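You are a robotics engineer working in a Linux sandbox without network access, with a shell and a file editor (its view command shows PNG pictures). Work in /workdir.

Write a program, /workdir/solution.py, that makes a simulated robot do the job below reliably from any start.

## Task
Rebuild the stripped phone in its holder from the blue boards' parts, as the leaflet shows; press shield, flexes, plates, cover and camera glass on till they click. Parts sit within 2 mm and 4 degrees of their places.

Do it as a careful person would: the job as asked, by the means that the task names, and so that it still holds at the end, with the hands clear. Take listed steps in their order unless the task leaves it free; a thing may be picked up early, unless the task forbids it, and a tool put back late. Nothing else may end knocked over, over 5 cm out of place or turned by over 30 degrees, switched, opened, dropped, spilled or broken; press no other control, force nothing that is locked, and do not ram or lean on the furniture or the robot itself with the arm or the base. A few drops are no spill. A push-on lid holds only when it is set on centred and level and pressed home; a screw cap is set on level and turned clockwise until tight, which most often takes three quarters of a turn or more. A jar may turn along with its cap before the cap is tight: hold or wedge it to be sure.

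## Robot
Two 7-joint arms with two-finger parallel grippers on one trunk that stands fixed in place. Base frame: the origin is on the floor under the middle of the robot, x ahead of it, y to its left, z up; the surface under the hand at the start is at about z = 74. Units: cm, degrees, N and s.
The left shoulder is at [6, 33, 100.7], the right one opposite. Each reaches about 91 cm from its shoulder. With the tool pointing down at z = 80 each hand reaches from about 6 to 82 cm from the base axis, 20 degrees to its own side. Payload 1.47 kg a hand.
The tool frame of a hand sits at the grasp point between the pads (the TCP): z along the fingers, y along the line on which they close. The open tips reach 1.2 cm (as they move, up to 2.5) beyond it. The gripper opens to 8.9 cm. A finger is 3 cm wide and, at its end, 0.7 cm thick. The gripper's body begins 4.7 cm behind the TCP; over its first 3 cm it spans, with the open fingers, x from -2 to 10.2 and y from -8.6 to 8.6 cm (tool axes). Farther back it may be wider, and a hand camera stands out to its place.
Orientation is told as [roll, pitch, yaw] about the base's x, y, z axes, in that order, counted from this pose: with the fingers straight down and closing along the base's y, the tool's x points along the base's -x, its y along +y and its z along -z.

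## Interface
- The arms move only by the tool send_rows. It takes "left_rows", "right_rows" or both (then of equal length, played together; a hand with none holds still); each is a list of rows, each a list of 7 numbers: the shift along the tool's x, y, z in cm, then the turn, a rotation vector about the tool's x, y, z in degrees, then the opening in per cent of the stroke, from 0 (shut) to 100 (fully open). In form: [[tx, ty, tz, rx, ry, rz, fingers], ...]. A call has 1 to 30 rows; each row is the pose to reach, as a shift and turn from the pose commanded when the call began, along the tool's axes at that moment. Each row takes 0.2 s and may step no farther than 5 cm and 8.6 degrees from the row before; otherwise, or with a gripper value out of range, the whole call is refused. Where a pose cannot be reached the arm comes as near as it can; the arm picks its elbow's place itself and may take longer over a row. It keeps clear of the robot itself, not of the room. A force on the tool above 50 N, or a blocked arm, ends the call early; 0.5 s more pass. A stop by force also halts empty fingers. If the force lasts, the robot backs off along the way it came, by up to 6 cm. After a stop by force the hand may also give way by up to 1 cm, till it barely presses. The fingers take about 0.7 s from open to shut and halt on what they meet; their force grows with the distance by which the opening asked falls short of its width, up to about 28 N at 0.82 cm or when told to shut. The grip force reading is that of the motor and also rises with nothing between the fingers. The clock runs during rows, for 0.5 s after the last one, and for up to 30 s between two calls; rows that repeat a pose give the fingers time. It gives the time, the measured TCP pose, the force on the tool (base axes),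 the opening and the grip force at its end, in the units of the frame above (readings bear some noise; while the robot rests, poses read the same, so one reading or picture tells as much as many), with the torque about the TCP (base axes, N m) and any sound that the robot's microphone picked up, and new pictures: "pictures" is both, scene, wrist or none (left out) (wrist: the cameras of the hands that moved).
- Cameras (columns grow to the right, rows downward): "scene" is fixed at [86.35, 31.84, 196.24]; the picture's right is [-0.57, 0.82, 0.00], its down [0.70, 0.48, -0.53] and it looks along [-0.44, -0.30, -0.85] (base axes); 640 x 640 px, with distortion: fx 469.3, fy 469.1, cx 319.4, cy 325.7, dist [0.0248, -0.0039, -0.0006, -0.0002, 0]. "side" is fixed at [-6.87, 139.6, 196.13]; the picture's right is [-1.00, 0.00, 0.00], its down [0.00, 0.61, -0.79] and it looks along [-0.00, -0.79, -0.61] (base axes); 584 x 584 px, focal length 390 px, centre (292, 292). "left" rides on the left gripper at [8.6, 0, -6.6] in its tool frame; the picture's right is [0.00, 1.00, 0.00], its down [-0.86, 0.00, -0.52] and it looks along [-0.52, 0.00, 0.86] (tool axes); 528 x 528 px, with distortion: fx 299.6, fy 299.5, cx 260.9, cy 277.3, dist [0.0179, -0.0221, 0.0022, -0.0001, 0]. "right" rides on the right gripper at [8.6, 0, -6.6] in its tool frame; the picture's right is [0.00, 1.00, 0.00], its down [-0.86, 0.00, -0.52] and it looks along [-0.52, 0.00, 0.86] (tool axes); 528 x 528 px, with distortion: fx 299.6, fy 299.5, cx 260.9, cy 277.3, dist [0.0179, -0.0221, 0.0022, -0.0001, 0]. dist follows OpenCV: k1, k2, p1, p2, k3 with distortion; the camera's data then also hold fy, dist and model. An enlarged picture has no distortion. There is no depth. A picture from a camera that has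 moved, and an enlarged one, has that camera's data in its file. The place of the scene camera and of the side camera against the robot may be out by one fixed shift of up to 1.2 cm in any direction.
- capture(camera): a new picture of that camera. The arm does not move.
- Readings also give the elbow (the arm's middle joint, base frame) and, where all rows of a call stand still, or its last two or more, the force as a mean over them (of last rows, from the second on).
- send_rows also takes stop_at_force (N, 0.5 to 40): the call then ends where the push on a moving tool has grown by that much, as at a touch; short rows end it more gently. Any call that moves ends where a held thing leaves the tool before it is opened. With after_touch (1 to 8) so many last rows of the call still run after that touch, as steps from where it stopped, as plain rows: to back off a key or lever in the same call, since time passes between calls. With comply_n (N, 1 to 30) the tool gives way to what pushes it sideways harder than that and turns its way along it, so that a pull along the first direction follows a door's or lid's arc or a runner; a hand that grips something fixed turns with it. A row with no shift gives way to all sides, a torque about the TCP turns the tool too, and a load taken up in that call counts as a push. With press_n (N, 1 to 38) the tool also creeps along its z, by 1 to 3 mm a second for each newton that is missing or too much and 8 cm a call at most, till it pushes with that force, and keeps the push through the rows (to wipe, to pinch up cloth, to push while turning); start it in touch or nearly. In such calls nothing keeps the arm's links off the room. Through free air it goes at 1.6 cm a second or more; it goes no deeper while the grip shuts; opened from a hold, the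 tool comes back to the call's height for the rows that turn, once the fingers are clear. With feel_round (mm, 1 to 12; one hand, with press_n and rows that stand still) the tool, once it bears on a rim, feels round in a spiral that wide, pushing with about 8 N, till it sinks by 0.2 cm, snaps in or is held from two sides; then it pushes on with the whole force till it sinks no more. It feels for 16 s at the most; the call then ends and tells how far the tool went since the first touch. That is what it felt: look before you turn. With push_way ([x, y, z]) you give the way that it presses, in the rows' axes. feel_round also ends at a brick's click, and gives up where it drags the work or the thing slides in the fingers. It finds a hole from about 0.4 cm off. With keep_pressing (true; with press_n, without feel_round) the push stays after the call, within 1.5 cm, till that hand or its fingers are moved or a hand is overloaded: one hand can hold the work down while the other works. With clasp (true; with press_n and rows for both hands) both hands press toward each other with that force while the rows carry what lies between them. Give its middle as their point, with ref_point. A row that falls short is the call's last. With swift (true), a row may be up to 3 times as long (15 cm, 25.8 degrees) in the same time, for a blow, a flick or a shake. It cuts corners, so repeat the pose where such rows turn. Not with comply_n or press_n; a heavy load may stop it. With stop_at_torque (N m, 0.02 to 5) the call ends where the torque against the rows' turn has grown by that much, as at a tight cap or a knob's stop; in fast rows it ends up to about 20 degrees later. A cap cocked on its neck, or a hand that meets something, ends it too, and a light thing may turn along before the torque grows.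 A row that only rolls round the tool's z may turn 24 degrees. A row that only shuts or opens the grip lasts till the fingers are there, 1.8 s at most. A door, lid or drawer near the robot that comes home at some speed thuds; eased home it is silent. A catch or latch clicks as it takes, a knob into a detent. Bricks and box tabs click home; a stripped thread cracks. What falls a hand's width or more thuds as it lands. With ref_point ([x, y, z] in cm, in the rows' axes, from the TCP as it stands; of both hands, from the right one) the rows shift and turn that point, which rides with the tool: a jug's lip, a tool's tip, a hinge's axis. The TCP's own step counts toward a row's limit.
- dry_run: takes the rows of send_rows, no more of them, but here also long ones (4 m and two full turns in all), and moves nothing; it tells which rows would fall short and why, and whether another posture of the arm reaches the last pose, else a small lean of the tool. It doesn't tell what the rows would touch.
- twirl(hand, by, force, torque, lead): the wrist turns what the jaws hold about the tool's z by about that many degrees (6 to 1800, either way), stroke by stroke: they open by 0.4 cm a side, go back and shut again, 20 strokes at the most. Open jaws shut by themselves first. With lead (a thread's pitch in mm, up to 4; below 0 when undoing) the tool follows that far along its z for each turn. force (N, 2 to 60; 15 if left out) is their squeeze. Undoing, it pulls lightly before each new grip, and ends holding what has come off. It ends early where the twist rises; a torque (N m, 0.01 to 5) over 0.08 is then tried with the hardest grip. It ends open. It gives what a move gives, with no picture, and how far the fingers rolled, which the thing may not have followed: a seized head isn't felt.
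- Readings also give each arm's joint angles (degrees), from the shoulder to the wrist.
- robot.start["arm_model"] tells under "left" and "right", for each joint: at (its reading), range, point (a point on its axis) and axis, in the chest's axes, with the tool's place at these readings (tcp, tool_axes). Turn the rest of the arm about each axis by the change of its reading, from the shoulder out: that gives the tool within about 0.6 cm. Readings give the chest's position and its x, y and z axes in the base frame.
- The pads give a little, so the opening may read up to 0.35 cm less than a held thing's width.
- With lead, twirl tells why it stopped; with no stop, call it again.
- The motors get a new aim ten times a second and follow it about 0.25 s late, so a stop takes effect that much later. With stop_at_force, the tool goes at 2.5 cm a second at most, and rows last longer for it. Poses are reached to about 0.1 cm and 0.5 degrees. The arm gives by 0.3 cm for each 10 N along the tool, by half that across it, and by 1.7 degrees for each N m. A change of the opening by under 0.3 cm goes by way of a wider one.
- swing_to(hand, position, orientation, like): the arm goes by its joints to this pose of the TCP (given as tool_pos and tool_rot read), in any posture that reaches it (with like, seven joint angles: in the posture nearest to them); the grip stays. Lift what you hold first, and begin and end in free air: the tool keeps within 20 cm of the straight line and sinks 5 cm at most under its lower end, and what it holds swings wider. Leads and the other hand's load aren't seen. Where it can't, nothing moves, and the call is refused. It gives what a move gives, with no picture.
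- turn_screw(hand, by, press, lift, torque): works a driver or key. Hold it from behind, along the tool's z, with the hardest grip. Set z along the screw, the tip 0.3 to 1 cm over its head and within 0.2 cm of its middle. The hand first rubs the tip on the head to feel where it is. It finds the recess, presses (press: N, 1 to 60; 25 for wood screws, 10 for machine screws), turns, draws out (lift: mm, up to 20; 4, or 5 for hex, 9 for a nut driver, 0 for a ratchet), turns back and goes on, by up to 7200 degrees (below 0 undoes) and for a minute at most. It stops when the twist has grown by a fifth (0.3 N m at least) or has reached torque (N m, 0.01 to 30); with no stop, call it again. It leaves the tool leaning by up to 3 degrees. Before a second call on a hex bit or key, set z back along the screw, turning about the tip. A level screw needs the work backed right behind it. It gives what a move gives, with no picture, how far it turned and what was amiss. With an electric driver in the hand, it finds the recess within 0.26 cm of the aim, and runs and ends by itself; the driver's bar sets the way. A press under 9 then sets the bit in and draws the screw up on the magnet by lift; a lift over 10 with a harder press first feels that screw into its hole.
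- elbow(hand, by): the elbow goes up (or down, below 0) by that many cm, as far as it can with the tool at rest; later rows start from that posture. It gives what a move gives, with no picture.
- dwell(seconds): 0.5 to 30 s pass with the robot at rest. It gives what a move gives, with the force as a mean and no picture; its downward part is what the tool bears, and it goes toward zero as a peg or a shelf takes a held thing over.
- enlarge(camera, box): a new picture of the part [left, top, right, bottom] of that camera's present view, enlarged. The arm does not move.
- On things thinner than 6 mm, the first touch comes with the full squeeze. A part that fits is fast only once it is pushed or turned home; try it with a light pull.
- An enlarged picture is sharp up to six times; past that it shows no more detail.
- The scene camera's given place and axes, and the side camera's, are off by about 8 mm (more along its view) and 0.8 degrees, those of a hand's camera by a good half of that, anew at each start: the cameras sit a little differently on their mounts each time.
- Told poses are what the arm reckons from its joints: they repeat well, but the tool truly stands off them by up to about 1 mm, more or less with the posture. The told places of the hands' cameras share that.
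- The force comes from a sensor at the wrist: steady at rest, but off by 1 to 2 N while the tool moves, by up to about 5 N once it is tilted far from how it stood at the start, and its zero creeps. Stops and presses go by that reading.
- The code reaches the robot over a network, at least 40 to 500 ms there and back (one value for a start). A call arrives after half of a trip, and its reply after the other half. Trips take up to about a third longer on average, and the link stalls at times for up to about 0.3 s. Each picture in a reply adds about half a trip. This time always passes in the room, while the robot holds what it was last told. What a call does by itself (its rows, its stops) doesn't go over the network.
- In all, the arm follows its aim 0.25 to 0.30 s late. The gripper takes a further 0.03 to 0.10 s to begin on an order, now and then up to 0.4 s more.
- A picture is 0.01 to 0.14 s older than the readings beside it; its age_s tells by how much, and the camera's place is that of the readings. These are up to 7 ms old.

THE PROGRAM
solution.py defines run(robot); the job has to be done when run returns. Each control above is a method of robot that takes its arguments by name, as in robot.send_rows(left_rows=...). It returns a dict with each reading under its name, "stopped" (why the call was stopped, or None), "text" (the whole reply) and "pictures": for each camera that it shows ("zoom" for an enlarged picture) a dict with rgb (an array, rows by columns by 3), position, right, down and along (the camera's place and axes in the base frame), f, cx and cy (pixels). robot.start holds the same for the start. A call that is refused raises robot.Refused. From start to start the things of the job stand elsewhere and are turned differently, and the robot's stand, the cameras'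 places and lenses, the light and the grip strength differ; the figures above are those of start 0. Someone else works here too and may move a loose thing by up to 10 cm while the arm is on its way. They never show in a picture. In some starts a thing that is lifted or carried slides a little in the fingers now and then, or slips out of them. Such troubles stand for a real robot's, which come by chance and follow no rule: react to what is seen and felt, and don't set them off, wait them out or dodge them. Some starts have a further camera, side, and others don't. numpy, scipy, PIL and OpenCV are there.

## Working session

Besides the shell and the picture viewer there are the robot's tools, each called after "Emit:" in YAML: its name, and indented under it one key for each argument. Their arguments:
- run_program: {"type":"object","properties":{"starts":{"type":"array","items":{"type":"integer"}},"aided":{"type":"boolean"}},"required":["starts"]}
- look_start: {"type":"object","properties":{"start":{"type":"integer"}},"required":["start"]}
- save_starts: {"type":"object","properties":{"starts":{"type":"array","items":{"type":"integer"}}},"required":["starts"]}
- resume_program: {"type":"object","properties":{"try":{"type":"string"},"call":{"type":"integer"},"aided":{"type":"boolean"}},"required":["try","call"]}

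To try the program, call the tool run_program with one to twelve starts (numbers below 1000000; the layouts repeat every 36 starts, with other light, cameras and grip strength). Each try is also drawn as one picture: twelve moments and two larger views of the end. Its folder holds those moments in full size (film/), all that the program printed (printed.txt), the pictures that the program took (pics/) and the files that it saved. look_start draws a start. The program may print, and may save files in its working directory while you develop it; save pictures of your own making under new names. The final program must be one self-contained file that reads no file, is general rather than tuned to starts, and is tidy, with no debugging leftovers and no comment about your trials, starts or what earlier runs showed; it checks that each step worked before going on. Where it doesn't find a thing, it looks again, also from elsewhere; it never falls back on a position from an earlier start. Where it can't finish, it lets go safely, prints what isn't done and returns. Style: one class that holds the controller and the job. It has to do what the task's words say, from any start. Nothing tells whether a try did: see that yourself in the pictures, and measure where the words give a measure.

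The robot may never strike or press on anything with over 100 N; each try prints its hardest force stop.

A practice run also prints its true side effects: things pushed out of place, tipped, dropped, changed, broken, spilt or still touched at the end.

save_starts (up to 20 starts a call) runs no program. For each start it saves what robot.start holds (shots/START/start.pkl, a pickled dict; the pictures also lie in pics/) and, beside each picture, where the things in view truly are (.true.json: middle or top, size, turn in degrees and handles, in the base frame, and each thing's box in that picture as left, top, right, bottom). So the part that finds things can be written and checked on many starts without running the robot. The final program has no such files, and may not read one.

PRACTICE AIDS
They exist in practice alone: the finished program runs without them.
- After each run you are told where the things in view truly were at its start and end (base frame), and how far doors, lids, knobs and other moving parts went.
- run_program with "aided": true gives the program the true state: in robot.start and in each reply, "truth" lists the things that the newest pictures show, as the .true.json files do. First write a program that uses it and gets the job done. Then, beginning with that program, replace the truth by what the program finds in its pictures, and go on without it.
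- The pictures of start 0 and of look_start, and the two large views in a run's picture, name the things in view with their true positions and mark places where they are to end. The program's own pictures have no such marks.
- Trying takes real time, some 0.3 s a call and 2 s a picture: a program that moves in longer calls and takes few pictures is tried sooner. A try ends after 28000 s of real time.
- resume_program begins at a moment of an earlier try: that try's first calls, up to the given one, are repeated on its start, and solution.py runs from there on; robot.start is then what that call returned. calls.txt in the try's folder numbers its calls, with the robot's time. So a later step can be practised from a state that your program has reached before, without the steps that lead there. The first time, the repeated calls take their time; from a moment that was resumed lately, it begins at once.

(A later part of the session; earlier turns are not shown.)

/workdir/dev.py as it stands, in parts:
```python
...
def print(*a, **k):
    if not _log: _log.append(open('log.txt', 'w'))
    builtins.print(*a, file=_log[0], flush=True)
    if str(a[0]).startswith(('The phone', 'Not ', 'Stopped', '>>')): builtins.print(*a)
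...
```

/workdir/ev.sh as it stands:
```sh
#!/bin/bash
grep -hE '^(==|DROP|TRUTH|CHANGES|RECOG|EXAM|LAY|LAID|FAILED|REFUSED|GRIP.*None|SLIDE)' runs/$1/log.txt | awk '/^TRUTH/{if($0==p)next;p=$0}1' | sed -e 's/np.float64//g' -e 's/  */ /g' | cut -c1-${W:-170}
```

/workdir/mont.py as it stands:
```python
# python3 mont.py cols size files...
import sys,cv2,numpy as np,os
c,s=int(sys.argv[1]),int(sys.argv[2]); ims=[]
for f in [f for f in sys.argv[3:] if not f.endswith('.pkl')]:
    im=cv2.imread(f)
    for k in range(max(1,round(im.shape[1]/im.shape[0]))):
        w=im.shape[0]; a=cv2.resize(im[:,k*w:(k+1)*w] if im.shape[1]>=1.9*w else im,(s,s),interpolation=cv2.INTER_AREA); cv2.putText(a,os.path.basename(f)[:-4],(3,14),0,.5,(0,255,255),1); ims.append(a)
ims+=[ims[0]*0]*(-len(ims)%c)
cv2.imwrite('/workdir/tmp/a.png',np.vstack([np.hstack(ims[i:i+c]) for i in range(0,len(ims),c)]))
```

```bash
cd /workdir && sed -n '/== main camera/,/CHANGES/p' runs/042_start144/log.txt | cut -c1-330 | sed -e 's/left hand out of reach, approached as far as the arm can//'
```

```text
== main camera: state 182 t=269.4
#183 t270.9 l tip [76.383  2.851 85.014] yaw -89.9 tilt [-0.2 -0. ] gap 0.0 22.9N F [-0.3, -0.1, 3.0] E [ 21  10 112] J [ 66  61 -53  85  50  17   3] 
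#184 t273.4 l tip [48.524  7.89  97.999] yaw -89.9 tilt [-13.9  -0. ] gap 0.0 22.8N F [-0.1, 0.4, 1.9] E [  4  32 130] J [ 14 -14  21 134 -22  35  51] 
#185 t274.4 l tip [48.489  7.85  98.039] yaw -90.0 tilt [-14.   0.] gap 0.0 22.5N F [-0.1, 0.4, 2.0] E [  4  32 130] J [ 14 -14  20 133 -22  35  51] 
#187 t278.1 l tip [53.728 11.622 84.159] yaw -83.2 tilt [ 0.2 -0.1] gap 0.0 22.8N F [-0.3, 0.1, 3.0] E [ 18  23 126] J [ 33  22  16 128  88 -40 -46] 
#188 t279.8 l tip [53.804 11.632 76.926] yaw -83.2 tilt [ 0.1 -0.1] gap 2.0 0.0N F [-0.6, -0.1, 2.9] E [ 22  21 123] J [ 33  33  15 131  70 -44 -26] 
#189 t280.8 l tip [53.809 11.628 76.898] yaw -83.2 tilt [ 0.2 -0.1] gap 2.0 0.1N F [-0.6, 0.0, 3.2] E [ 22  21 123] J [ 33  33  15 131  70 -44 -26] 
  fit f036_main_camera q=1.00 d=[-0.02  -0.195  0.     0.     0.     0.124] at [54.092 11.693 75.292] -83.04
#191 DRY {'stopped': None, 'text': 'every row is in reach'}
#192 t282.4 l tip [53.609 11.598 76.688] yaw -83.2 tilt [ 0.2 -0.1] gap 2.0 0.0N F [-0.4, 0.2, 2.9] E [ 22  21 122] J [ 33  33  15 132  70 -44 -26] 
#193 t283.9 l tip [53.578 11.604 75.648] yaw -83.1 tilt [ 0.2 -0.1] gap 2.0 0.1N F [-0.5, 0.0, 3.0] E [ 23  20 122] J [ 33  35  15 131  68 -45 -24] 
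#194 t285.5 l tip [53.566 11.588 75.641] yaw -83.2 tilt [ 0.2 -0.1] gap 1.27 7.0N F [-0.4, 0.2, 2.8] E [ 23  21 122] J [ 33  35  15 131  68 -45 -24] 
#195 t286.9 l tip [53.616 11.608 77.501] yaw -83.2 tilt [ 0.2 -0.1] gap 1.27 7.1N F [-0.5, -0.1, 2.9] E [ 22  21 123] J [ 34  32  15 132  71 -44 -27] 
GRIP main camera [ 0.041 -0.535  0.349]
#196 t291.7 l tip [75.85   4.198 77.129] yaw -90.2 tilt [0. 0.] gap 1.27 7.3N F [-0.3, 0.2, 3.0] E [ 32  18 103] J [  26   78   31   32  108  -46 -116] 
#197 t292.7 l tip [75.895  4.206 77.16 ] yaw -90.3 tilt [0.1 0. ] gap 1.27 7.5N F [-0.1, 0.2, 2.9] E [ 32  18 103] J [  26   78   31   33  108  -46 -116] 
  fit f037_main_camera q=1.00 d=[-0.017 -0.007  0.    -0.    -0.    -4.156] at [75.943  4.223 77.171] -94.46
  fit f038_main_camera q=0.97 d=[-0.054  0.009  0.025 -0.018 -0.018  0.071] at [74.528 -1.481 75.644] -89.96
TARGET [75.997  4.249 76.277]
#200 t294.8 l tip [75.805  4.286 76.983] yaw -88.9 tilt [ 0.3 -0.1] gap 1.27 7.1N F [-0.3, 0.1, 2.6] E [ 31  17 101] J [  27   82   36   26  104  -49 -118]  : row 3 (row 3: the arm is stretched; short by 0.4 cm and 3.0 degrees)
#201 t296.4 l tip [75.817  4.311 77.02 ] yaw -88.9 tilt [ 0.3 -0.1] gap 1.45 0.1N F [-0.1, 0.3, 2.8] E [ 31  17 101] J [  26   80   36   28  103  -48 -117]  : row 1 (row 1: the arm is stretched; short by 0.7 cm and 3.0 degrees)
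  fit f039_main_camera q=0.94 d=[-0.034  0.002  0.045 -0.02  -0.022  0.092] at [74.521 -1.501 75.664] -89.94
  fit f040_main_camera q=0.88 d=[-0.038 -0.027  0.001 -0.     0.    -6.285] at [76.438  4.289 75.644] -96.23
RESULT main camera [-0.038 -0.027 -6.285]
SLIDE main camera
#204 t298.8 l tip [76.408  4.275 77.346] yaw -96.2 tilt [ 0.  -0.1] gap 0.0 22.3N F [-0.1, 0.1, 2.2] E [ 32  20 106] J [  22   71   29   44  109  -39 -117] 
#205 t299.7 l tip [76.408  4.255 77.376] yaw -96.2 tilt [ 0.  -0.1] gap 0.0 22.1N F [0.1, 0.0, 2.5] E [ 32  20 106] J [  22   71   28   44  109  -39 -117] 
#206 t302.3 l tip [76.428  4.305 76.506] yaw -96.2 tilt [ 0.  -0.1] gap 0.0 21.9N F [0.1, 0.0, 3.5] E [ 32  20 105] J [  22   72   28   45  108  -38 -116] stopped in row 9 (left hand): the force on the tool changed by as much as w
HEIGHT main camera 0.11
#207 t304.3 l tip [76.513  4.195 76.467] yaw -96.2 tilt [ 0.1 -0.1] gap 0.0 21.3N F [0.0, 1.2, 5.0] E [ 32  20 105] J [  22   73   28   43  108  -38 -117] 
#208 t305.6 l tip [76.463  4.126 77.605] yaw -96.2 tilt [-0.1 -0.1] gap 0.0 22.2N F [-0.4, 0.1, 2.2] E [ 32  20 105] J [  22   72   30   42  109  -40 -119] 
#209 t307.2 l tip [75.659  4.259 78.551] yaw -96.2 tilt [ 0.  -0.1] gap 8.88 0.0N F [-0.3, 0.4, 2.7] E [ 32  20 105] J [  22   72   30   42  109  -40 -119] 
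  fit f041_main_camera q=0.93 d=[-0.001 -0.006  0.039  0.007  0.023  0.066] at [74.513 -1.534 75.659] -89.97
  fit f042_main_camera q=0.92 d=[-0.036 -0.086 -0.002  0.    -0.    -5.714] at [76.374  4.254 75.641] -95.68
RESULT main camera [-0.036 -0.086 -5.714]
SLIDE main camera
#212 t309.5 l tip [75.788  4.327 77.416] yaw -95.7 tilt [ 0.  -0.1] gap 0.0 23.3N F [-0.3, 0.3, 2.2] E [ 32  20 107] J [  22   68   26   51  108  -37 -111] 
#213 t310.5 l tip [75.778  4.317 77.406] yaw -95.7 tilt [ 0.  -0.1] gap 0.0 22.9N F [-0.3, 0.1, 2.2] E [ 32  20 107] J [  22   68   26   51  108  -37 -111] 
#214 t313.1 l tip [75.808  4.267 76.396] yaw -95.7 tilt [ 0.  -0.1] gap 0.0 22.3N F [0.0, 0.5, 3.3] E [ 32  20 107] J [  22   69   25   51  107  -36 -110] stopped in row 9 (left hand): the force on the tool changed by as much as w
HEIGHT main camera -0.003
#215 t315.3 l tip [75.959  4.198 76.306] yaw -95.6 tilt [ 0.  -0.1] gap 0.0 22.0N F [-0.3, 0.1, 2.4] E [ 32  20 106] J [  22   70   26   49  107  -37 -111] 
#216 t316.7 l tip [76.053  4.226 77.627] yaw -95.7 tilt [ 0.1 -0.1] gap 0.0 22.9N F [-0.1, 0.2, 2.1] E [ 32  20 107] J [  22   70   28   47  108  -38 -114] 
#217 t318.2 l tip [75.129  4.265 78.461] yaw -95.7 tilt [ 0.  -0.1] gap 8.88 0.2N F [-0.4, 0.4, 2.5] E [ 32  20 107] J [  22   70   28   48  108  -38 -114] 
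  fit f043_main_camera q=0.94 d=[ 0.005 -0.009  0.042 -0.02   0.094  0.05 ] at [74.51  -1.54  75.662] -89.98
  fit f044_main_camera q=1.00 d=[ 0.049  0.047 -0.004  0.     0.    -0.128] at [76.505  4.162 75.649] -90.11
RESULT main camera [ 0.049  0.047 -0.128]
#220 t320.2 l tip [76.237  4.18  77.535] yaw -92.0 tilt [-0.1 -0.1] gap 0.0 22.4N F [-0.4, 0.5, 3.5] E [ 32  18 102] J [  25   80   34   27  109  -46 -123] 
#221 t322.4 l tip [77.28   1.175 75.737] yaw -96.3 tilt [16.9 13.2] gap 0.0 22.0N F [-5.2, 1.0, 7.0] E [ 27  12 103] J [ 46  75 -13  60  86 -30 -65] stopped (left hand): the force on the tool passed its limit at 68 N (the re stopped (left hand): the force on the tool passed its limit at 68 N (the readings are from after the stop
#222 t323.6 l tip [77.288  1.178 75.792] yaw -96.6 tilt [15.7 12.7] gap 0.0 22.0N F [-0.8, 0.5, 4.4] E [ 28  12 103] J [ 46  75 -12  58  89 -30 -70] stopped in row 3 (left hand): the force on the tool changed by as much as w
HEIGHT main camera -0.614
#223 t325.0 l tip [77.238  1.142 77.033] yaw -96.6 tilt [15.7 12.7] gap 0.0 22.8N F [-0.3, 0.1, 3.3] E [ 27  13 104] J [ 46  73 -11  59  90 -30 -71] 
SLIDE main camera
#224 t327.2 l tip [76.465  3.921 77.32 ] yaw -90.9 tilt [1.9 0.7] gap 0.0 22.5N F [-0.6, 0.2, 2.9] E [ 31  17 101] J [  26   80   33   28  104  -46 -117] 
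#225 t330.6 l tip [76.507  4.167 77.397] yaw -90.3 tilt [0.1 0. ] gap 0.0 22.6N F [-0.4, 0.3, 2.7] E [ 22   9 107] J [ 65  71 -52  82  69  13  -9] 
#226 t333.2 l tip [76.572  4.116 76.479] yaw -90.3 tilt [0.2 0. ] gap 0.0 22.9N F [-0.2, 0.3, 3.5] E [ 22   9 107] J [ 64  72 -51  82  69  12  -9] stopped in row 9 (left hand): the force on the tool changed by as much as w
HEIGHT main camera 0.072
#227 t335.2 l tip [76.457  4.223 76.49 ] yaw -90.3 tilt [ 0.3 -0.1] gap 0.0 22.9N F [0.9, -0.6, 5.3] E [ 22   9 107] J [ 64  71 -51  82  70  12 -10] 
#228 t336.6 l tip [76.392  4.236 77.679] yaw -90.3 tilt [0.2 0. ] gap 0.0 22.1N F [-0.3, 0.7, 2.8] E [ 22   9 108] J [ 65  70 -52  83  68  12  -9] 
#229 t338.1 l tip [75.535  4.241 78.53 ] yaw -90.3 tilt [0.2 0. ] gap 8.88 0.1N F [-0.3, 0.6, 2.6] E [ 22   9 108] J [ 65  70 -52  83  68  12  -9] 
  fit f045_main_camera q=0.95 d=[-0.051 -0.031  0.024  0.003 -0.057 -0.057] at [74.488 -1.484 75.643] -90.09
  fit f046_main_camera q=0.52 d=[ 0.005 -0.023  0.001 -0.    -0.    -0.073] at [76.424  4.258 75.62 ] -90.16
  fit f047_main_camera q=0.75 d=[ 0.006  0.131  0.117 -0.    -0.    -1.895] at [76.527  2.812 75.738] -89.99
  fit f048_main_camera q=0.52 d=[ -0.134   0.072  -0.165  -0.      0.    -12.673] at [76.227  4.691 75.454] -132.77
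  fit f049_main_camera q=0.75 d=[ 0.078 -0.006 -0.176 -0.     0.    -2.102] at [75.145  3.184 75.444] -90.19
  fit f050_main_camera q=0.69 d=[ 0.019  0.025  0.078 -0.    -0.    -2.099] at [75.122  4.495 75.698] -90.19
RESULT main camera [1.452 0.083 0.105]
#232 t340.3 l tip [76.004  2.908 77.242] yaw -89.9 tilt [-0.2 -0.1] gap 1.95 0.1N F [-0.3, 0.6, 3.0] E [ 21   8 107] J [ 67  72 -53  82  67  14  -5] 
#233 t341.6 l tip [76.019  2.775 77.221] yaw -89.8 tilt [-0.3 -0.1] gap 1.95 0.1N F [-0.3, 0.3, 2.9] E [ 22   8 107] J [ 66  70 -52  82  64  13  -4] 
  fit f051_main_camera q=0.73 d=[-0.015 -0.044  0.     0.     0.    -0.366] at [76.485  2.825 75.633] -90.35
  fit f052_main_camera q=0.67 d=[ 0.061  0.101  0.067  0.     0.    -2.231] at [76.482  2.753 75.7  ] -90.22
  fit f053_main_camera q=0.42 d=[-0.01   0.009 -0.006  0.     0.     5.631] at [75.088  2.87  75.627] -90.36
  fit f054_main_camera q=0.65 d=[-0.166 -0.048  0.063  0.     0.     6.033] at [76.546  4.033 75.696] -105.95
  fit f055_main_camera q=0.50 d=[-0.006  0.017  0.104  0.     0.    -2.072] at [77.795  2.317 75.737] -90.06
#235 t343.6 l tip [75.989  2.805 84.934] yaw -89.8 tilt [-0.1 -0.1] gap 1.95 0.0N F [-0.6, 0.3, 2.6] E [ 20   9 111] J [ 69  63 -58  86  59  19  -1] 
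#236 t346.2 l tip [48.532  7.87  97.956] yaw -90.0 tilt [-14.1   0. ] gap 1.95 0.1N F [-0.5, 0.1, 1.9] E [  4  32 130] J [ 14 -14  21 133 -22  36  50] 
#237 t347.3 l tip [48.539  7.9   98.009] yaw -89.9 tilt [-14.  -0.] gap 0.0 22.4N F [-0.2, 0.3, 1.8] E [  4  32 130] J [ 14 -14  21 133 -22  35  50] 
CHANGES c056 [([76.2, 8.3], 0.78), ([76.9, 4.6], 0.74), ([76.9, 2.7], 0.72), ([54.3, 11.7], 0.59)]
```

```bash
cd /workdir && grep -A22 'RECOGNISE r020' runs/042_start141/log.txt | cut -c1-200 | sed -e 's/ E \[.*//'; python3 mont.py 3 500 runs/042_start141/r016*.jpg runs/042_start141/r020*.jpg
```

```text
RECOGNISE r020_dock_board [43.9  3.1] [([43.6, 3.6, 74.3], 0, 3, 0.75), ([43.6, 3.6, 74.3], 0, 3, 0.75), ([43.6, 3.6, 74.2], 0, 3, 0.75)]
EXAMINED dock board 0.75 [43.61  3.55 74.18] 0 3 cpu 14
#129 t217.8 r tip [37.224  8.131 85.019] yaw -90.0 tilt [-13.9  -0.2] gap 0.0 21.9N F [0.6, -0.2, -0.7]
#130 t220.0 r tip [43.57   3.49  84.194] yaw -35.0 tilt [-0.2 -0.1] gap 0.0 21.9N F [0.3, 0.0, -1.0]
#131 t221.8 r tip [43.598  3.57  76.899] yaw -34.9 tilt [ 0.1 -0. ] gap 3.0 0.0N F [0.5, -0.2, -0.8]
#132 t222.7 r tip [43.576  3.516 76.858] yaw -35.0 tilt [0. 0.] gap 3.0 0.1N F [0.3, 0.0, -0.5]
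  fit f021_dock_board q=0.72 d=[-0.044 -0.004  0.     0.     0.    -0.341] at [43.562  3.548 74.183] -0.19
  fit f022_dock_board q=0.71 d=[ 0.004 -0.003  0.037 -0.     0.    -1.67 ] at [43.562  3.548 74.217] -0.21
  fit f023_dock_board q=0.51 d=[ 0.161  0.001 -0.007  0.     0.    -0.409] at [44.666  3.557 74.164] 1.05
  fit f024_dock_board q=0.28 d=[-0.099  0.111 -0.004  0.    -0.     2.514] at [43.686  2.14  74.183] 14.41
  fit f025_dock_board q=0.31 d=[-0.001 -0.07  -0.     0.     0.    -8.959] at [45.069  1.983 74.18 ] 2.92
#134 t224.6 r tip [44.395  3.555 75.637] yaw -35.0 tilt [ 0.1 -0.1] gap 0.0 21.6N F [0.4, 0.0, -0.6]
#135 t225.6 r tip [44.36   3.553 75.616] yaw -35.0 tilt [0. 0.] gap 0.0 22.1N F [0.4, 0.1, -0.6]
#136 t228.1 r tip [44.343  3.547 74.377] yaw -35.0 tilt [ 0.1 -0. ] gap 0.0 21.9N F [0.4, 0.0, 0.1]
HEIGHT dock board None
#137 t229.4 r tip [44.366  3.554 75.687] yaw -35.1 tilt [ 0.1 -0.1] gap 0.0 22.1N F [0.4, 0.1, -0.8]
#138 t231.1 r tip [44.315  3.575 84.937] yaw -35.0 tilt [ 0.1 -0.1] gap 0.0 21.7N F [0.1, 0.1, -0.8]
#139 t233.8 r tip [43.509  3.675 84.209] yaw -117.6 tilt [0.2 0.1] gap 0.0 21.9N F [1.2, -0.1, -0.2]
#140 t236.0 r tip [43.516  3.646 76.842] yaw -117.6 tilt [0.3 0.1] gap 3.0 0.1N F [1.1, 0.2, -0.2]
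#141 t236.9 r tip [43.472  3.658 76.841] yaw -117.6 tilt [0.2 0.1] gap 3.0 0.1N F [1.0, 0.1, -0.5]
  fit f026_dock_board q=0.69 d=[-0.11   0.099  0.     0.     0.    -0.198] at [43.623  3.549 74.552] 179.80
  fit f027_dock_board q=0.74 d=[ 0.    -0.    -0.133  0.     0.    -1.352] at [43.613  3.549 74.419] 179.95
  fit f028_dock_board q=0.42 d=[ 0.065 -0.001 -0.047  0.     0.    -0.198] at [42.398  3.549 74.506] -178.89
```

```bash
cd /workdir && head -5 runs/042_start144/calls.txt; cat > tmp/sw.py <<'E'
import re,glob,sys,numpy as np,collections
low=collections.defaultdict(list)
for d in sorted(glob.glob('runs/03[0-7]_*')+glob.glob('runs/04[2-9]_*')):
    try: L=open(d+'/log.txt').read().split('\n')
    except: continue
    names={}
    for l in open(d+'/calls.txt'):
        m=re.match(r'\s*(\d+)\D.*?(swing_to|send_rows)',l)
        if m: names[int(m[1])]=m[2]
    prev={};part=''
    for l in L:
        if l.startswith('=='): part=l[3:].split(':')[0]
        m=re.match(r'#(\d+) t\S+ (\w) tip \[(.*?)\].* J \[(.*?)\]',l)
        if not m: continue
        n,h=int(m[1]),m[2]; p=np.array(m[3].split(),float); J=np.array(m[4].split(),float)
        if h in prev and names.get(n)=='swing_to' and prev[h][0][2]<80 and abs(J-prev[h][1]).max()>6: print(d,part,n,prev[h][0],prev[h][1],J)
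        if J[3]<45: low[d[5:],part,h].append((int(J[3]),int(J[5])))
        prev[h]=(p,J)
for k,v in low.items(): print(k,min(v),len(v))
E
python3 tmp/sw.py | cut -c1-200
```

```text
1 4.5 s swing_to
2 5.9 s send_rows
3 6.1 s enlarge
4 6.5 s capture
5 12.7 s swing_to
runs/030_start92 ear speaker 122 [69.546  9.539 76.952] [ 59.  51. -31. 101.  80.  -7. -36.] [ 56.  49. -28. 103.  72.  -9. -30.]
runs/032_start72 main board 59 [76.227  4.396 77.37 ] [  26.   80.   32.   27.  109.  -46. -121.] [ 66.  71. -53.  82.  70.  14.  -9.]
runs/034_start112  264 [69.207 18.077 77.055] [ 16.  39.  10. 115.  49. -26. -35.] [ 24.  42.   3. 109.  57. -23. -38.]
runs/034_start112  265 [70.392 15.448 77.026] [ 24.  42.   3. 109.  57. -23. -38.] [ 37.  46.  -9. 101.  69. -17. -42.]
runs/034_start112  267 [72.683 10.364 76.956] [ 53.  52. -28.  96.  74.  -6. -35.] [ 60.  59. -39.  93.  69.   2. -21.]
runs/037_start131 front camera 106 [72.398  9.402 77.085] [ 58.  55. -34.  97.  73.  -3. -28.] [ 56.  54. -32.  98.  66.  -5. -24.]
runs/042_start139 front camera 113 [57.944 27.878 77.346] [-11.  28.  27. 146.  30. -42. -21.] [  1. -24.  20. 144.  -6.  30.  26.]
runs/042_start144 main camera 221 [76.237  4.18  77.535] [  25.   80.   34.   27.  109.  -46. -123.] [ 46.  75. -13.  60.  86. -30. -65.]
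runs/042_start144 main camera 225 [76.465  3.921 77.32 ] [  26.   80.   33.   28.  104.  -46. -117.] [ 65.  71. -52.  82.  69.  13.  -9.]
('030_start100', 'coin motor', 'l') (44, -48) 1
('030_start102', 'dock plate', 'l') (38, -49) 5
('030_start102', 'board plate', 'l') (26, -56) 1
('030_start102', 'back cover', 'r') (37, 34) 4
('030_start110', 'back cover', 'r') (40, 28) 4
('030_start77', 'chip shield', 'l') (40, 79) 30
('030_start87', 'main camera', 'l') (43, -47) 1
('031_start23', 'main board', 'l') (39, -52) 22
('031_start28', 'main board', 'l') (39, -46) 28
('031_start76', 'main board', 'l') (38, -47) 35
('031_start89', 'main board', 'l') (34, -54) 56
('032_start72', 'main board', 'l') (27, -46) 10
('033_start122', 'dock board', 'r') (44, -48) 1
('033_start122', 'front camera', 'r') (44, -53) 1
('037_start126', 'dock board', 'r') (44, -45) 3
('037_start126', 'front camera', 'r') (44, -51) 1
('037_start132', 'main board', 'l') (39, -44) 4
('037_start132', 'dock board', 'l') (40, -50) 1
('042_start136', 'main camera', 'l') (44, -47) 1
('042_start137', 'main camera', 'l') (42, -48) 1
('042_start138', 'dock plate', 'l') (41, -48) 5
('042_start138', 'board plate', 'l') (31, -58) 1
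('042_start138', 'back cover', 'r') (36, 33) 4
('042_start139', 'dock board', 'r') (44, -46) 1
('042_start139', 'front camera', 'r') (43, -52) 1
('042_start144', 'main board', 'l') (39, -46) 4
('042_start144', 'dock board', 'l') (41, -52) 1
('042_start144', 'main camera', 'l') (21, 72) 23
('042_start146', 'back cover', 'r') (40, 28) 4
```

View /workdir/tmp/a.png

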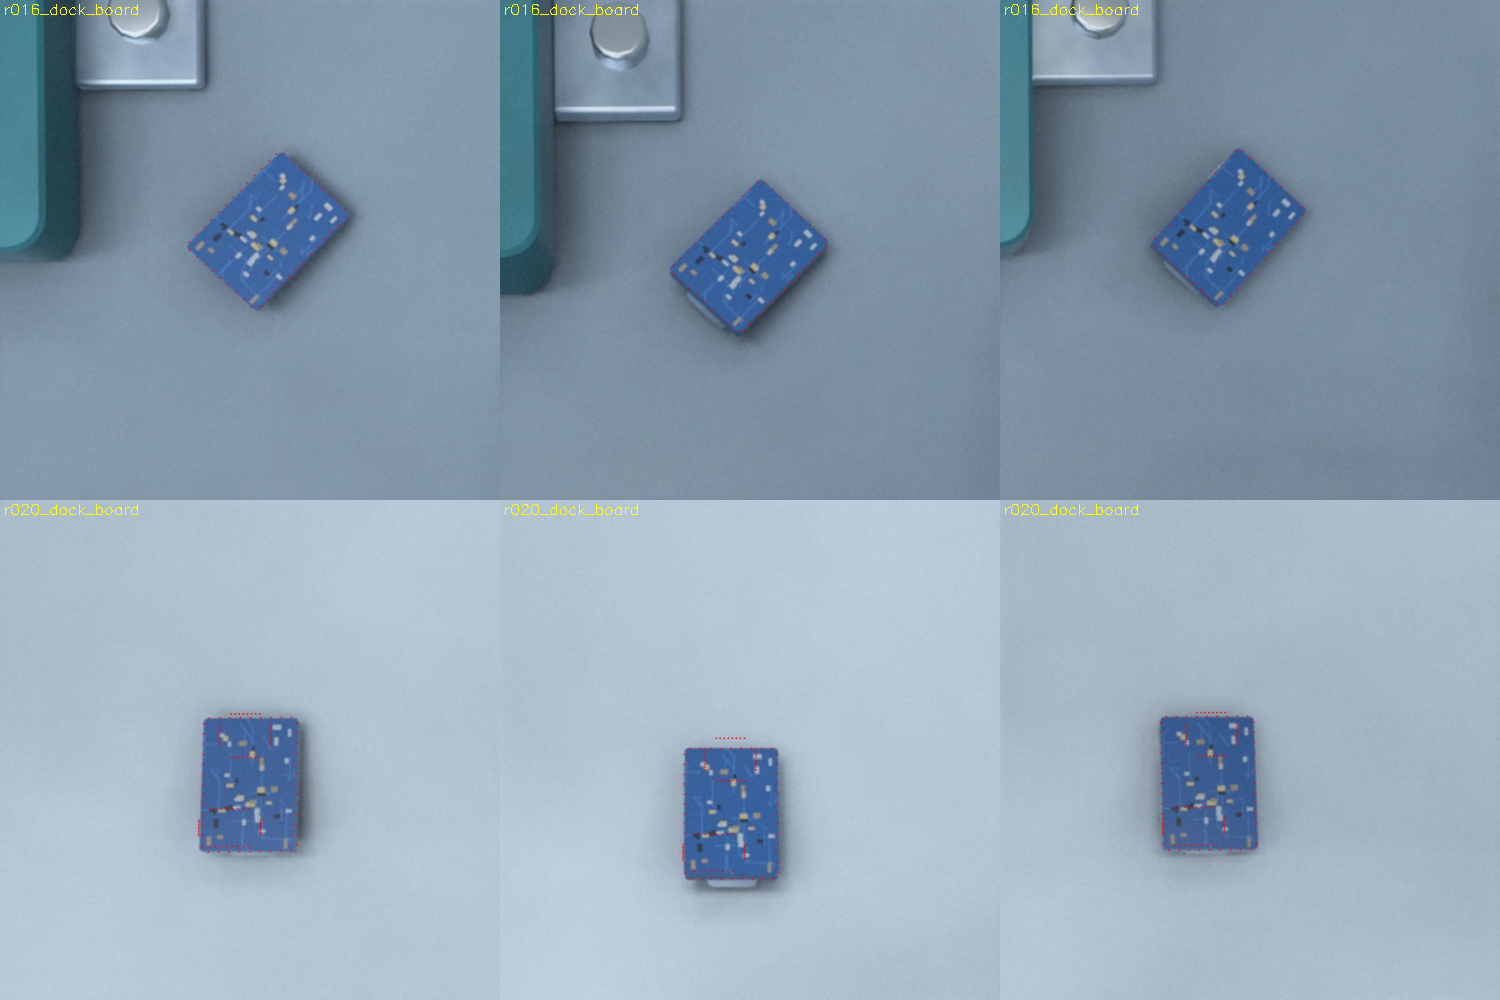

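```bash
cd /workdir && for s in 137 139 142 145 146; do echo "--- $s"; W=150 ./ev.sh 042_start$s | grep -v '^RECOG\|^CHANGES' | awk '/^==/{h=$0;next}{if(h)print h;h="";print}'; done; grep -B7 -A3 'GRIP front camera None' runs/042_start139/log.txt | cut -c1-220 | sed -e 's/ E \[.*\] //' | head -24; grep -B4 -A8 'HEIGHT speaker box None' runs/042_start140/log.txt | cut -c1-200 | sed -e 's/ E \[.*\] //' | head -30
```

```text
--- 137
== long flex: state 358 t=509.1
GRIP long flex None
--- 139
== front camera: state 97 t=128.6
GRIP front camera None
EXAMINED front camera 0.77 [57.26 28.07 74.91] -95 90 cpu 7
LAY front camera overturned ((0.9), (0.5000000000000002)) heading -5 tilt 0 grip [0. 0. 0.2 0. 0. 0. ] to 0 0
LAID True
EXAMINED front camera 0.9 [43.71 14.07 74.44] -88 90 cpu 6
LAY front camera overturned ((0.9), (0.5000000000000002)) heading 2 tilt 0 grip [-0. -0. 0.2 21. -0. 0. ] to 0 80
LAID True
EXAMINED front camera 0.86 [44.32 14.06 73.91] -94 0 cpu 7
== charging coil: state 476 t=623.3
SLIDE charging coil
--- 142
== battery flex: state 332 t=439.8
EXAMINED battery flex 1.0 [ 66.4 -27.99 74.84] -60 10 cpu 7
LAY battery flex upright (2.2, 0.85) heading 30 tilt 10 grip [ 0. 0. -0.1 0. 0. -90. ] to 35 0
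LAID True
GRIP battery flex None
EXAMINED battery flex 0.99 [58.71 -6.57 74.25] -58 9 cpu 10
LAY battery flex upright (2.2, 0.85) heading 32 tilt 9 grip [ 0. 0. -0.1 0. 0. -90. ] to 35 0
LAID True
--- 145
== main board: state 46 t=68.4
EXAMINED main board 0.95 [67.16 25.93 75.08] -85 25 cpu 9
LAY main board upright (2.7, 3.6) heading 5 tilt 25 grip [ 0. 0. -0.1 0. 0. 90. ] to -35 0
LAID True
--- 146
== main board: state 46 t=78.3
EXAMINED main board 0.82 [71.37 18.23 74.03] -89 0 cpu 12
LAY main board upright (2.7, 3.6) heading 1 tilt 0 grip [ -1. -0. -0.1 0. 0. -90. ] to 35 0
LAID False
REFUSED swing_to it found no way there; nothing moved
REFUSED swing_to it found no way there; nothing moved
EXAMINED main board 0.82 [40.63 33.86 74.03] -64 0 cpu 13
== dock board: state 140 t=253.2
SLIDE dock board
#105 t140.8 l tip [57.758 28.228 76.966] yaw -88.3 tilt [ 0.1 -0.1] gap 1.61 0.1N F [0.5, -0.5, 0.2]
  fit f019_front_camera q=1.00 d=[0.37  0.151 0.    0.    0.    0.087] at [57.928 27.907 75.342] -87.98
#107 DRY {'stopped': None, 'text': 'every row is in reach'}
#108 t141.9 l tip [57.898 27.958 76.546] yaw -88.3 tilt [ 0.1 -0.1] gap 1.61 0.1N F [0.1, -0.4, 0.4]
#109 t143.3 l tip [57.928 27.878 75.506] yaw -88.3 tilt [ 0.1 -0.1] gap 1.61 0.2N F [0.3, -0.6, 0.0]
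#110 t145.4 l tip [57.932 27.891 75.517] yaw -88.0 tilt [ 0.  -0.1] gap 0.92 19.7N F [0.4, -0.4, -0.1]
#111 t147.1 l tip [57.909 27.898 77.325] yaw -87.9 tilt [ 0.1 -0.1] gap 0.69 0.0N F [0.2, -0.4, 0.1]
GRIP front camera None
#112 t148.1 l tip [57.944 27.878 77.346] yaw -87.9 tilt [ 0.2 -0.1] gap 0.69 0.0N F [0.2, -0.5, -0.1]stopped in row 1 (left hand): the held thing left the tool; the comman
#113 t150.3 l tip [49.248 18.566 98.009] yaw -90.0 tilt [-13.9  -0.1] gap 0.69 0.0N F [0.4, -0.2, 0.3]
#114 t151.3 l tip [49.229 18.576 98.019] yaw -90.0 tilt [-14.   -0.1] gap 0.0 22.7N F [0.3, -0.4, 0.1]
RESULT speaker box [0.035 0.037 0.327]
#286 t364.9 r tip [67.597  3.061 77.217] yaw -89.7 tilt [0.1 0.1] gap 0.0 16.6N F [1.2, 0.9, -1.7]
#287 t365.8 r tip [67.597  3.062 77.217] yaw -89.6 tilt [0.1 0.1] gap 0.0 17.6N F [1.5, 1.0, -1.6]
#288 t368.2 r tip [67.592  3.081 76.199] yaw -89.7 tilt [0.2 0.1] gap 0.0 14.9N F [0.3, 0.2, 1.3]
HEIGHT speaker box None
#289 t369.5 r tip [67.587  3.082 77.267] yaw -89.6 tilt [0.1 0.1] gap 0.0 17.1N F [1.0, 0.7, -1.8]
SLIDE speaker box
#290 t370.3 r tip [68.332  3.078 77.206] yaw -89.6 tilt [0.  0.1] gap 0.0 17.0N F [0.9, 0.4, -2.0]
#291 t371.2 r tip [68.337  3.071 77.247] yaw -89.7 tilt [0.1 0.1] gap 0.0 17.0N F [1.3, 0.4, -2.2]
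#292 t373.6 r tip [68.417  3.111 76.087] yaw -89.7 tilt [0.1 0.1] gap 0.0 16.9N F [1.0, 0.9, -0.5]
HEIGHT speaker box None
#293 t374.9 r tip [68.327  3.057 77.277] yaw -89.7 tilt [0.1 0.1] gap 0.0 17.3N F [1.3, 0.5, -2.1]
#294 t376.3 r tip [67.514  3.084 78.117] yaw -89.7 tilt [0.1 0.1] gap 8.87 0.0N F [1.5, 0.9, -1.6]
  fit f061_speaker_box q=0.95 d=[-0.     0.009 -0.022  0.008  0.009 -0.081] at [69.582  8.31  75.618] -90.28
  fit f062_speaker_box q=0.96 d=[ 0.056 -0.041  0.006  0.     0.     0.712] at [67.515  3.014 75.651] -89.56
RESULT speaker box [ 0.056 -0.041  0.712]
#297 t378.2 r tip [67.532  3.002 77.209] yaw -89.6 tilt [0.2 0.1] gap 0.0 17.4N F [1.3, 0.8, -1.7]
#298 t379.1 r tip [67.542  2.992 77.199] yaw -89.6 tilt [0.2 0.1] gap 0.0 17.1N F [1.3, 0.9, -1.9]
#299 t381.9 r tip [67.597  3.045 76.21 ] yaw -89.6 tilt [0.3 0.2] gap 0.0 14.8N F [1.2, 0.7, -0.8]stopped in row 9 (right hand): the force on the tool 
```

```bash
cd /workdir && sed -n '/^LAY main board/,/^CHANGES/p' runs/042_start146/log.txt | head -30 | cut -c1-330 | sed -e 's/left hand out of reach, approached as far as the arm can//'; grep -A8 'CHOICE battery flex usual' runs/042_start142/log.txt | cut -c1-130 | head -12
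```

```text
LAY main board upright (2.7, 3.6) heading 1 tilt 0 grip [ -1.   -0.   -0.1   0.    0.  -90. ] to 35 0
#86 t151.1 l tip [71.668 18.335 85.047] yaw -89.3 tilt [ 0.1 -0.1] gap 3.39 0.1N F [0.3, -0.6, -1.0] E [ 27  26 121] J [ 14  37  15  94 102 -26 -91] 
#87 t154.0 l tip [71.346 19.367 84.286] yaw -178.9 tilt [0.  0.1] gap 3.39 0.0N F [1.0, -1.2, 0.7] E [ 30  38 117] J [ -16   47   20   76   34   63 -107] 
#88 t156.1 l tip [71.257 19.386 76.745] yaw -179.1 tilt [ 0.  -0.1] gap 4.27 0.0N F [1.1, -1.4, 1.0] E [ 32  38 114] J [ -15   54   20   76   34   58 -112] 
#89 t157.2 l tip [71.258 19.401 76.784] yaw -179.0 tilt [-0.1 -0.1] gap 4.27 0.0N F [1.2, -1.2, 1.1] E [ 32  38 114] J [ -15   54   20   76   34   58 -112] 
  fit f014_main_board q=1.00 d=[ 0.057 -0.019  0.    -0.    -0.     0.031] at [71.279 18.246 74.007] -89.12
#91 t159.1 l tip [71.194 19.316 75.005] yaw -179.0 tilt [ 0.  -0.1] gap 4.27 0.0N F [1.0, -1.1, 0.4] E [ 33  38 113] J [ -15   56   21   76   34   57 -113] 
#92 t160.8 l tip [71.271 19.359 74.067] yaw -179.0 tilt [0. 0.] gap 4.3 0.7N F [1.5, -0.6, 2.4] E [ 33  38 112] J [ -15   57   21   76   34   56 -113] 
#93 t162.7 l tip [71.266 19.384 74.026] yaw -178.9 tilt [-0.1  0.1] gap 3.6 8.0N F [1.5, 0.3, 3.2] E [ 33  38 112] J [ -15   57   21   76   34   56 -114] 
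#94 t164.6 l tip [71.276 19.212 77.315] yaw -178.9 tilt [-0.1  0.1] gap 3.57 6.8N F [1.0, -1.2, 0.6] E [ 32  38 114] J [ -15   54   21   77   34   58 -111] 
GRIP main board [-1.138  0.005  0.019]
#95 t167.4 l tip [62.963 13.752 77.973] yaw -144.8 tilt [-0.3  0.4] gap 3.39 3.6N F [1.3, -1.3, 0.0] E [ 25  37 123] J [ -20   33   39  118   78   11 -121] 
#96 t168.6 l tip [62.973 13.722 77.973] yaw -144.8 tilt [-0.3  0.4] gap 3.39 4.0N F [1.2, -1.3, 0.0] E [ 25  37 123] J [ -20   33   39  118   77   11 -121] 
LAID False
#97 t170.3 l tip [62.811 13.722 84.975] yaw -144.9 tilt [-0.1 -0.1] gap 3.39 3.3N F [1.3, -1.4, -0.2] E [ 21  35 126] J [ -19   21   36  121   68   18 -105] 
#98 t173.9 l tip [48.882 18.566 98.026] yaw -90.1 tilt [-14.1  -0.1] gap 3.39 3.6N F [0.7, -0.5, -0.8] E [ -2  32 129] J [  2 -24  19 144  -6  30  26] 
#99 t175.2 l tip [48.854 18.546 98.009] yaw -90.2 tilt [-14.3  -0.1] gap 0.0 22.5N F [0.6, -0.3, -0.8] E [ -2  32 130] J [  2 -24  19 144  -6  30  26] stopped in row 1 (left hand): the held thing left the tool; the commanded p heard: thud
CHANGES c015 [([41.4, 33.0], 0.8), ([64.8, 31.4], 0.79)]
CHOICE battery flex usual room 0.29 strain 0 part [58.59 -6.44 74.25] -59 0
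#392 DRY {'stopped': None, 'text': 'every row is in reach'}
#393 t531.0 r tip [58.56  -6.352 75.143] yaw -59.0 tilt [-0.1  0.1] gap 2.89 0.1N F [-0.2, 0.5, 1.3] E [ 24 -21 121] J [ 40  36 -2
#394 t532.5 r tip [58.555 -6.395 74.182] yaw -59.0 tilt [-0.2  0.1] gap 2.89 0.1N F [0.0, 0.7, 1.1] E [ 24 -20 121] J [ 40  38 -21
#395 t534.1 r tip [58.586 -6.382 74.123] yaw -59.0 tilt [-0.1  0.1] gap 1.88 0.0N F [0.3, 1.2, 2.5] E [ 24 -20 121] J [ 40  38 -21
#396 t535.2 r tip [58.58  -6.422 74.113] yaw -59.0 tilt [-0.1  0.1] gap 2.89 0.1N F [0.1, 0.7, 1.2] E [ 24 -20 121] J [ 40  38 -21
#397 t536.5 r tip [58.57  -6.412 74.053] yaw -59.0 tilt [-0.1  0.1] gap 2.89 0.0N F [0.1, 0.8, 1.0] E [ 24 -20 121] J [ 40  39 -21
#398 t538.0 r tip [58.593 -6.403 74.095] yaw -59.1 tilt [ 0. -0.] gap 1.88 0.2N F [0.2, 1.0, 2.7] E [ 24 -20 121] J [ 40  38 -21 1
#399 t539.1 r tip [58.552 -6.426 74.033] yaw -59.1 tilt [-0.1 -0. ] gap 2.89 0.1N F [0.1, 0.7, 1.2] E [ 24 -20 121] J [ 40  39 -21
--
CHOICE battery flex usual room 0.31 strain 0 part [58.64 -6.46 74.27] -57 0
#445 DRY {'stopped': None, 'text': 'every row is in reach'}
```

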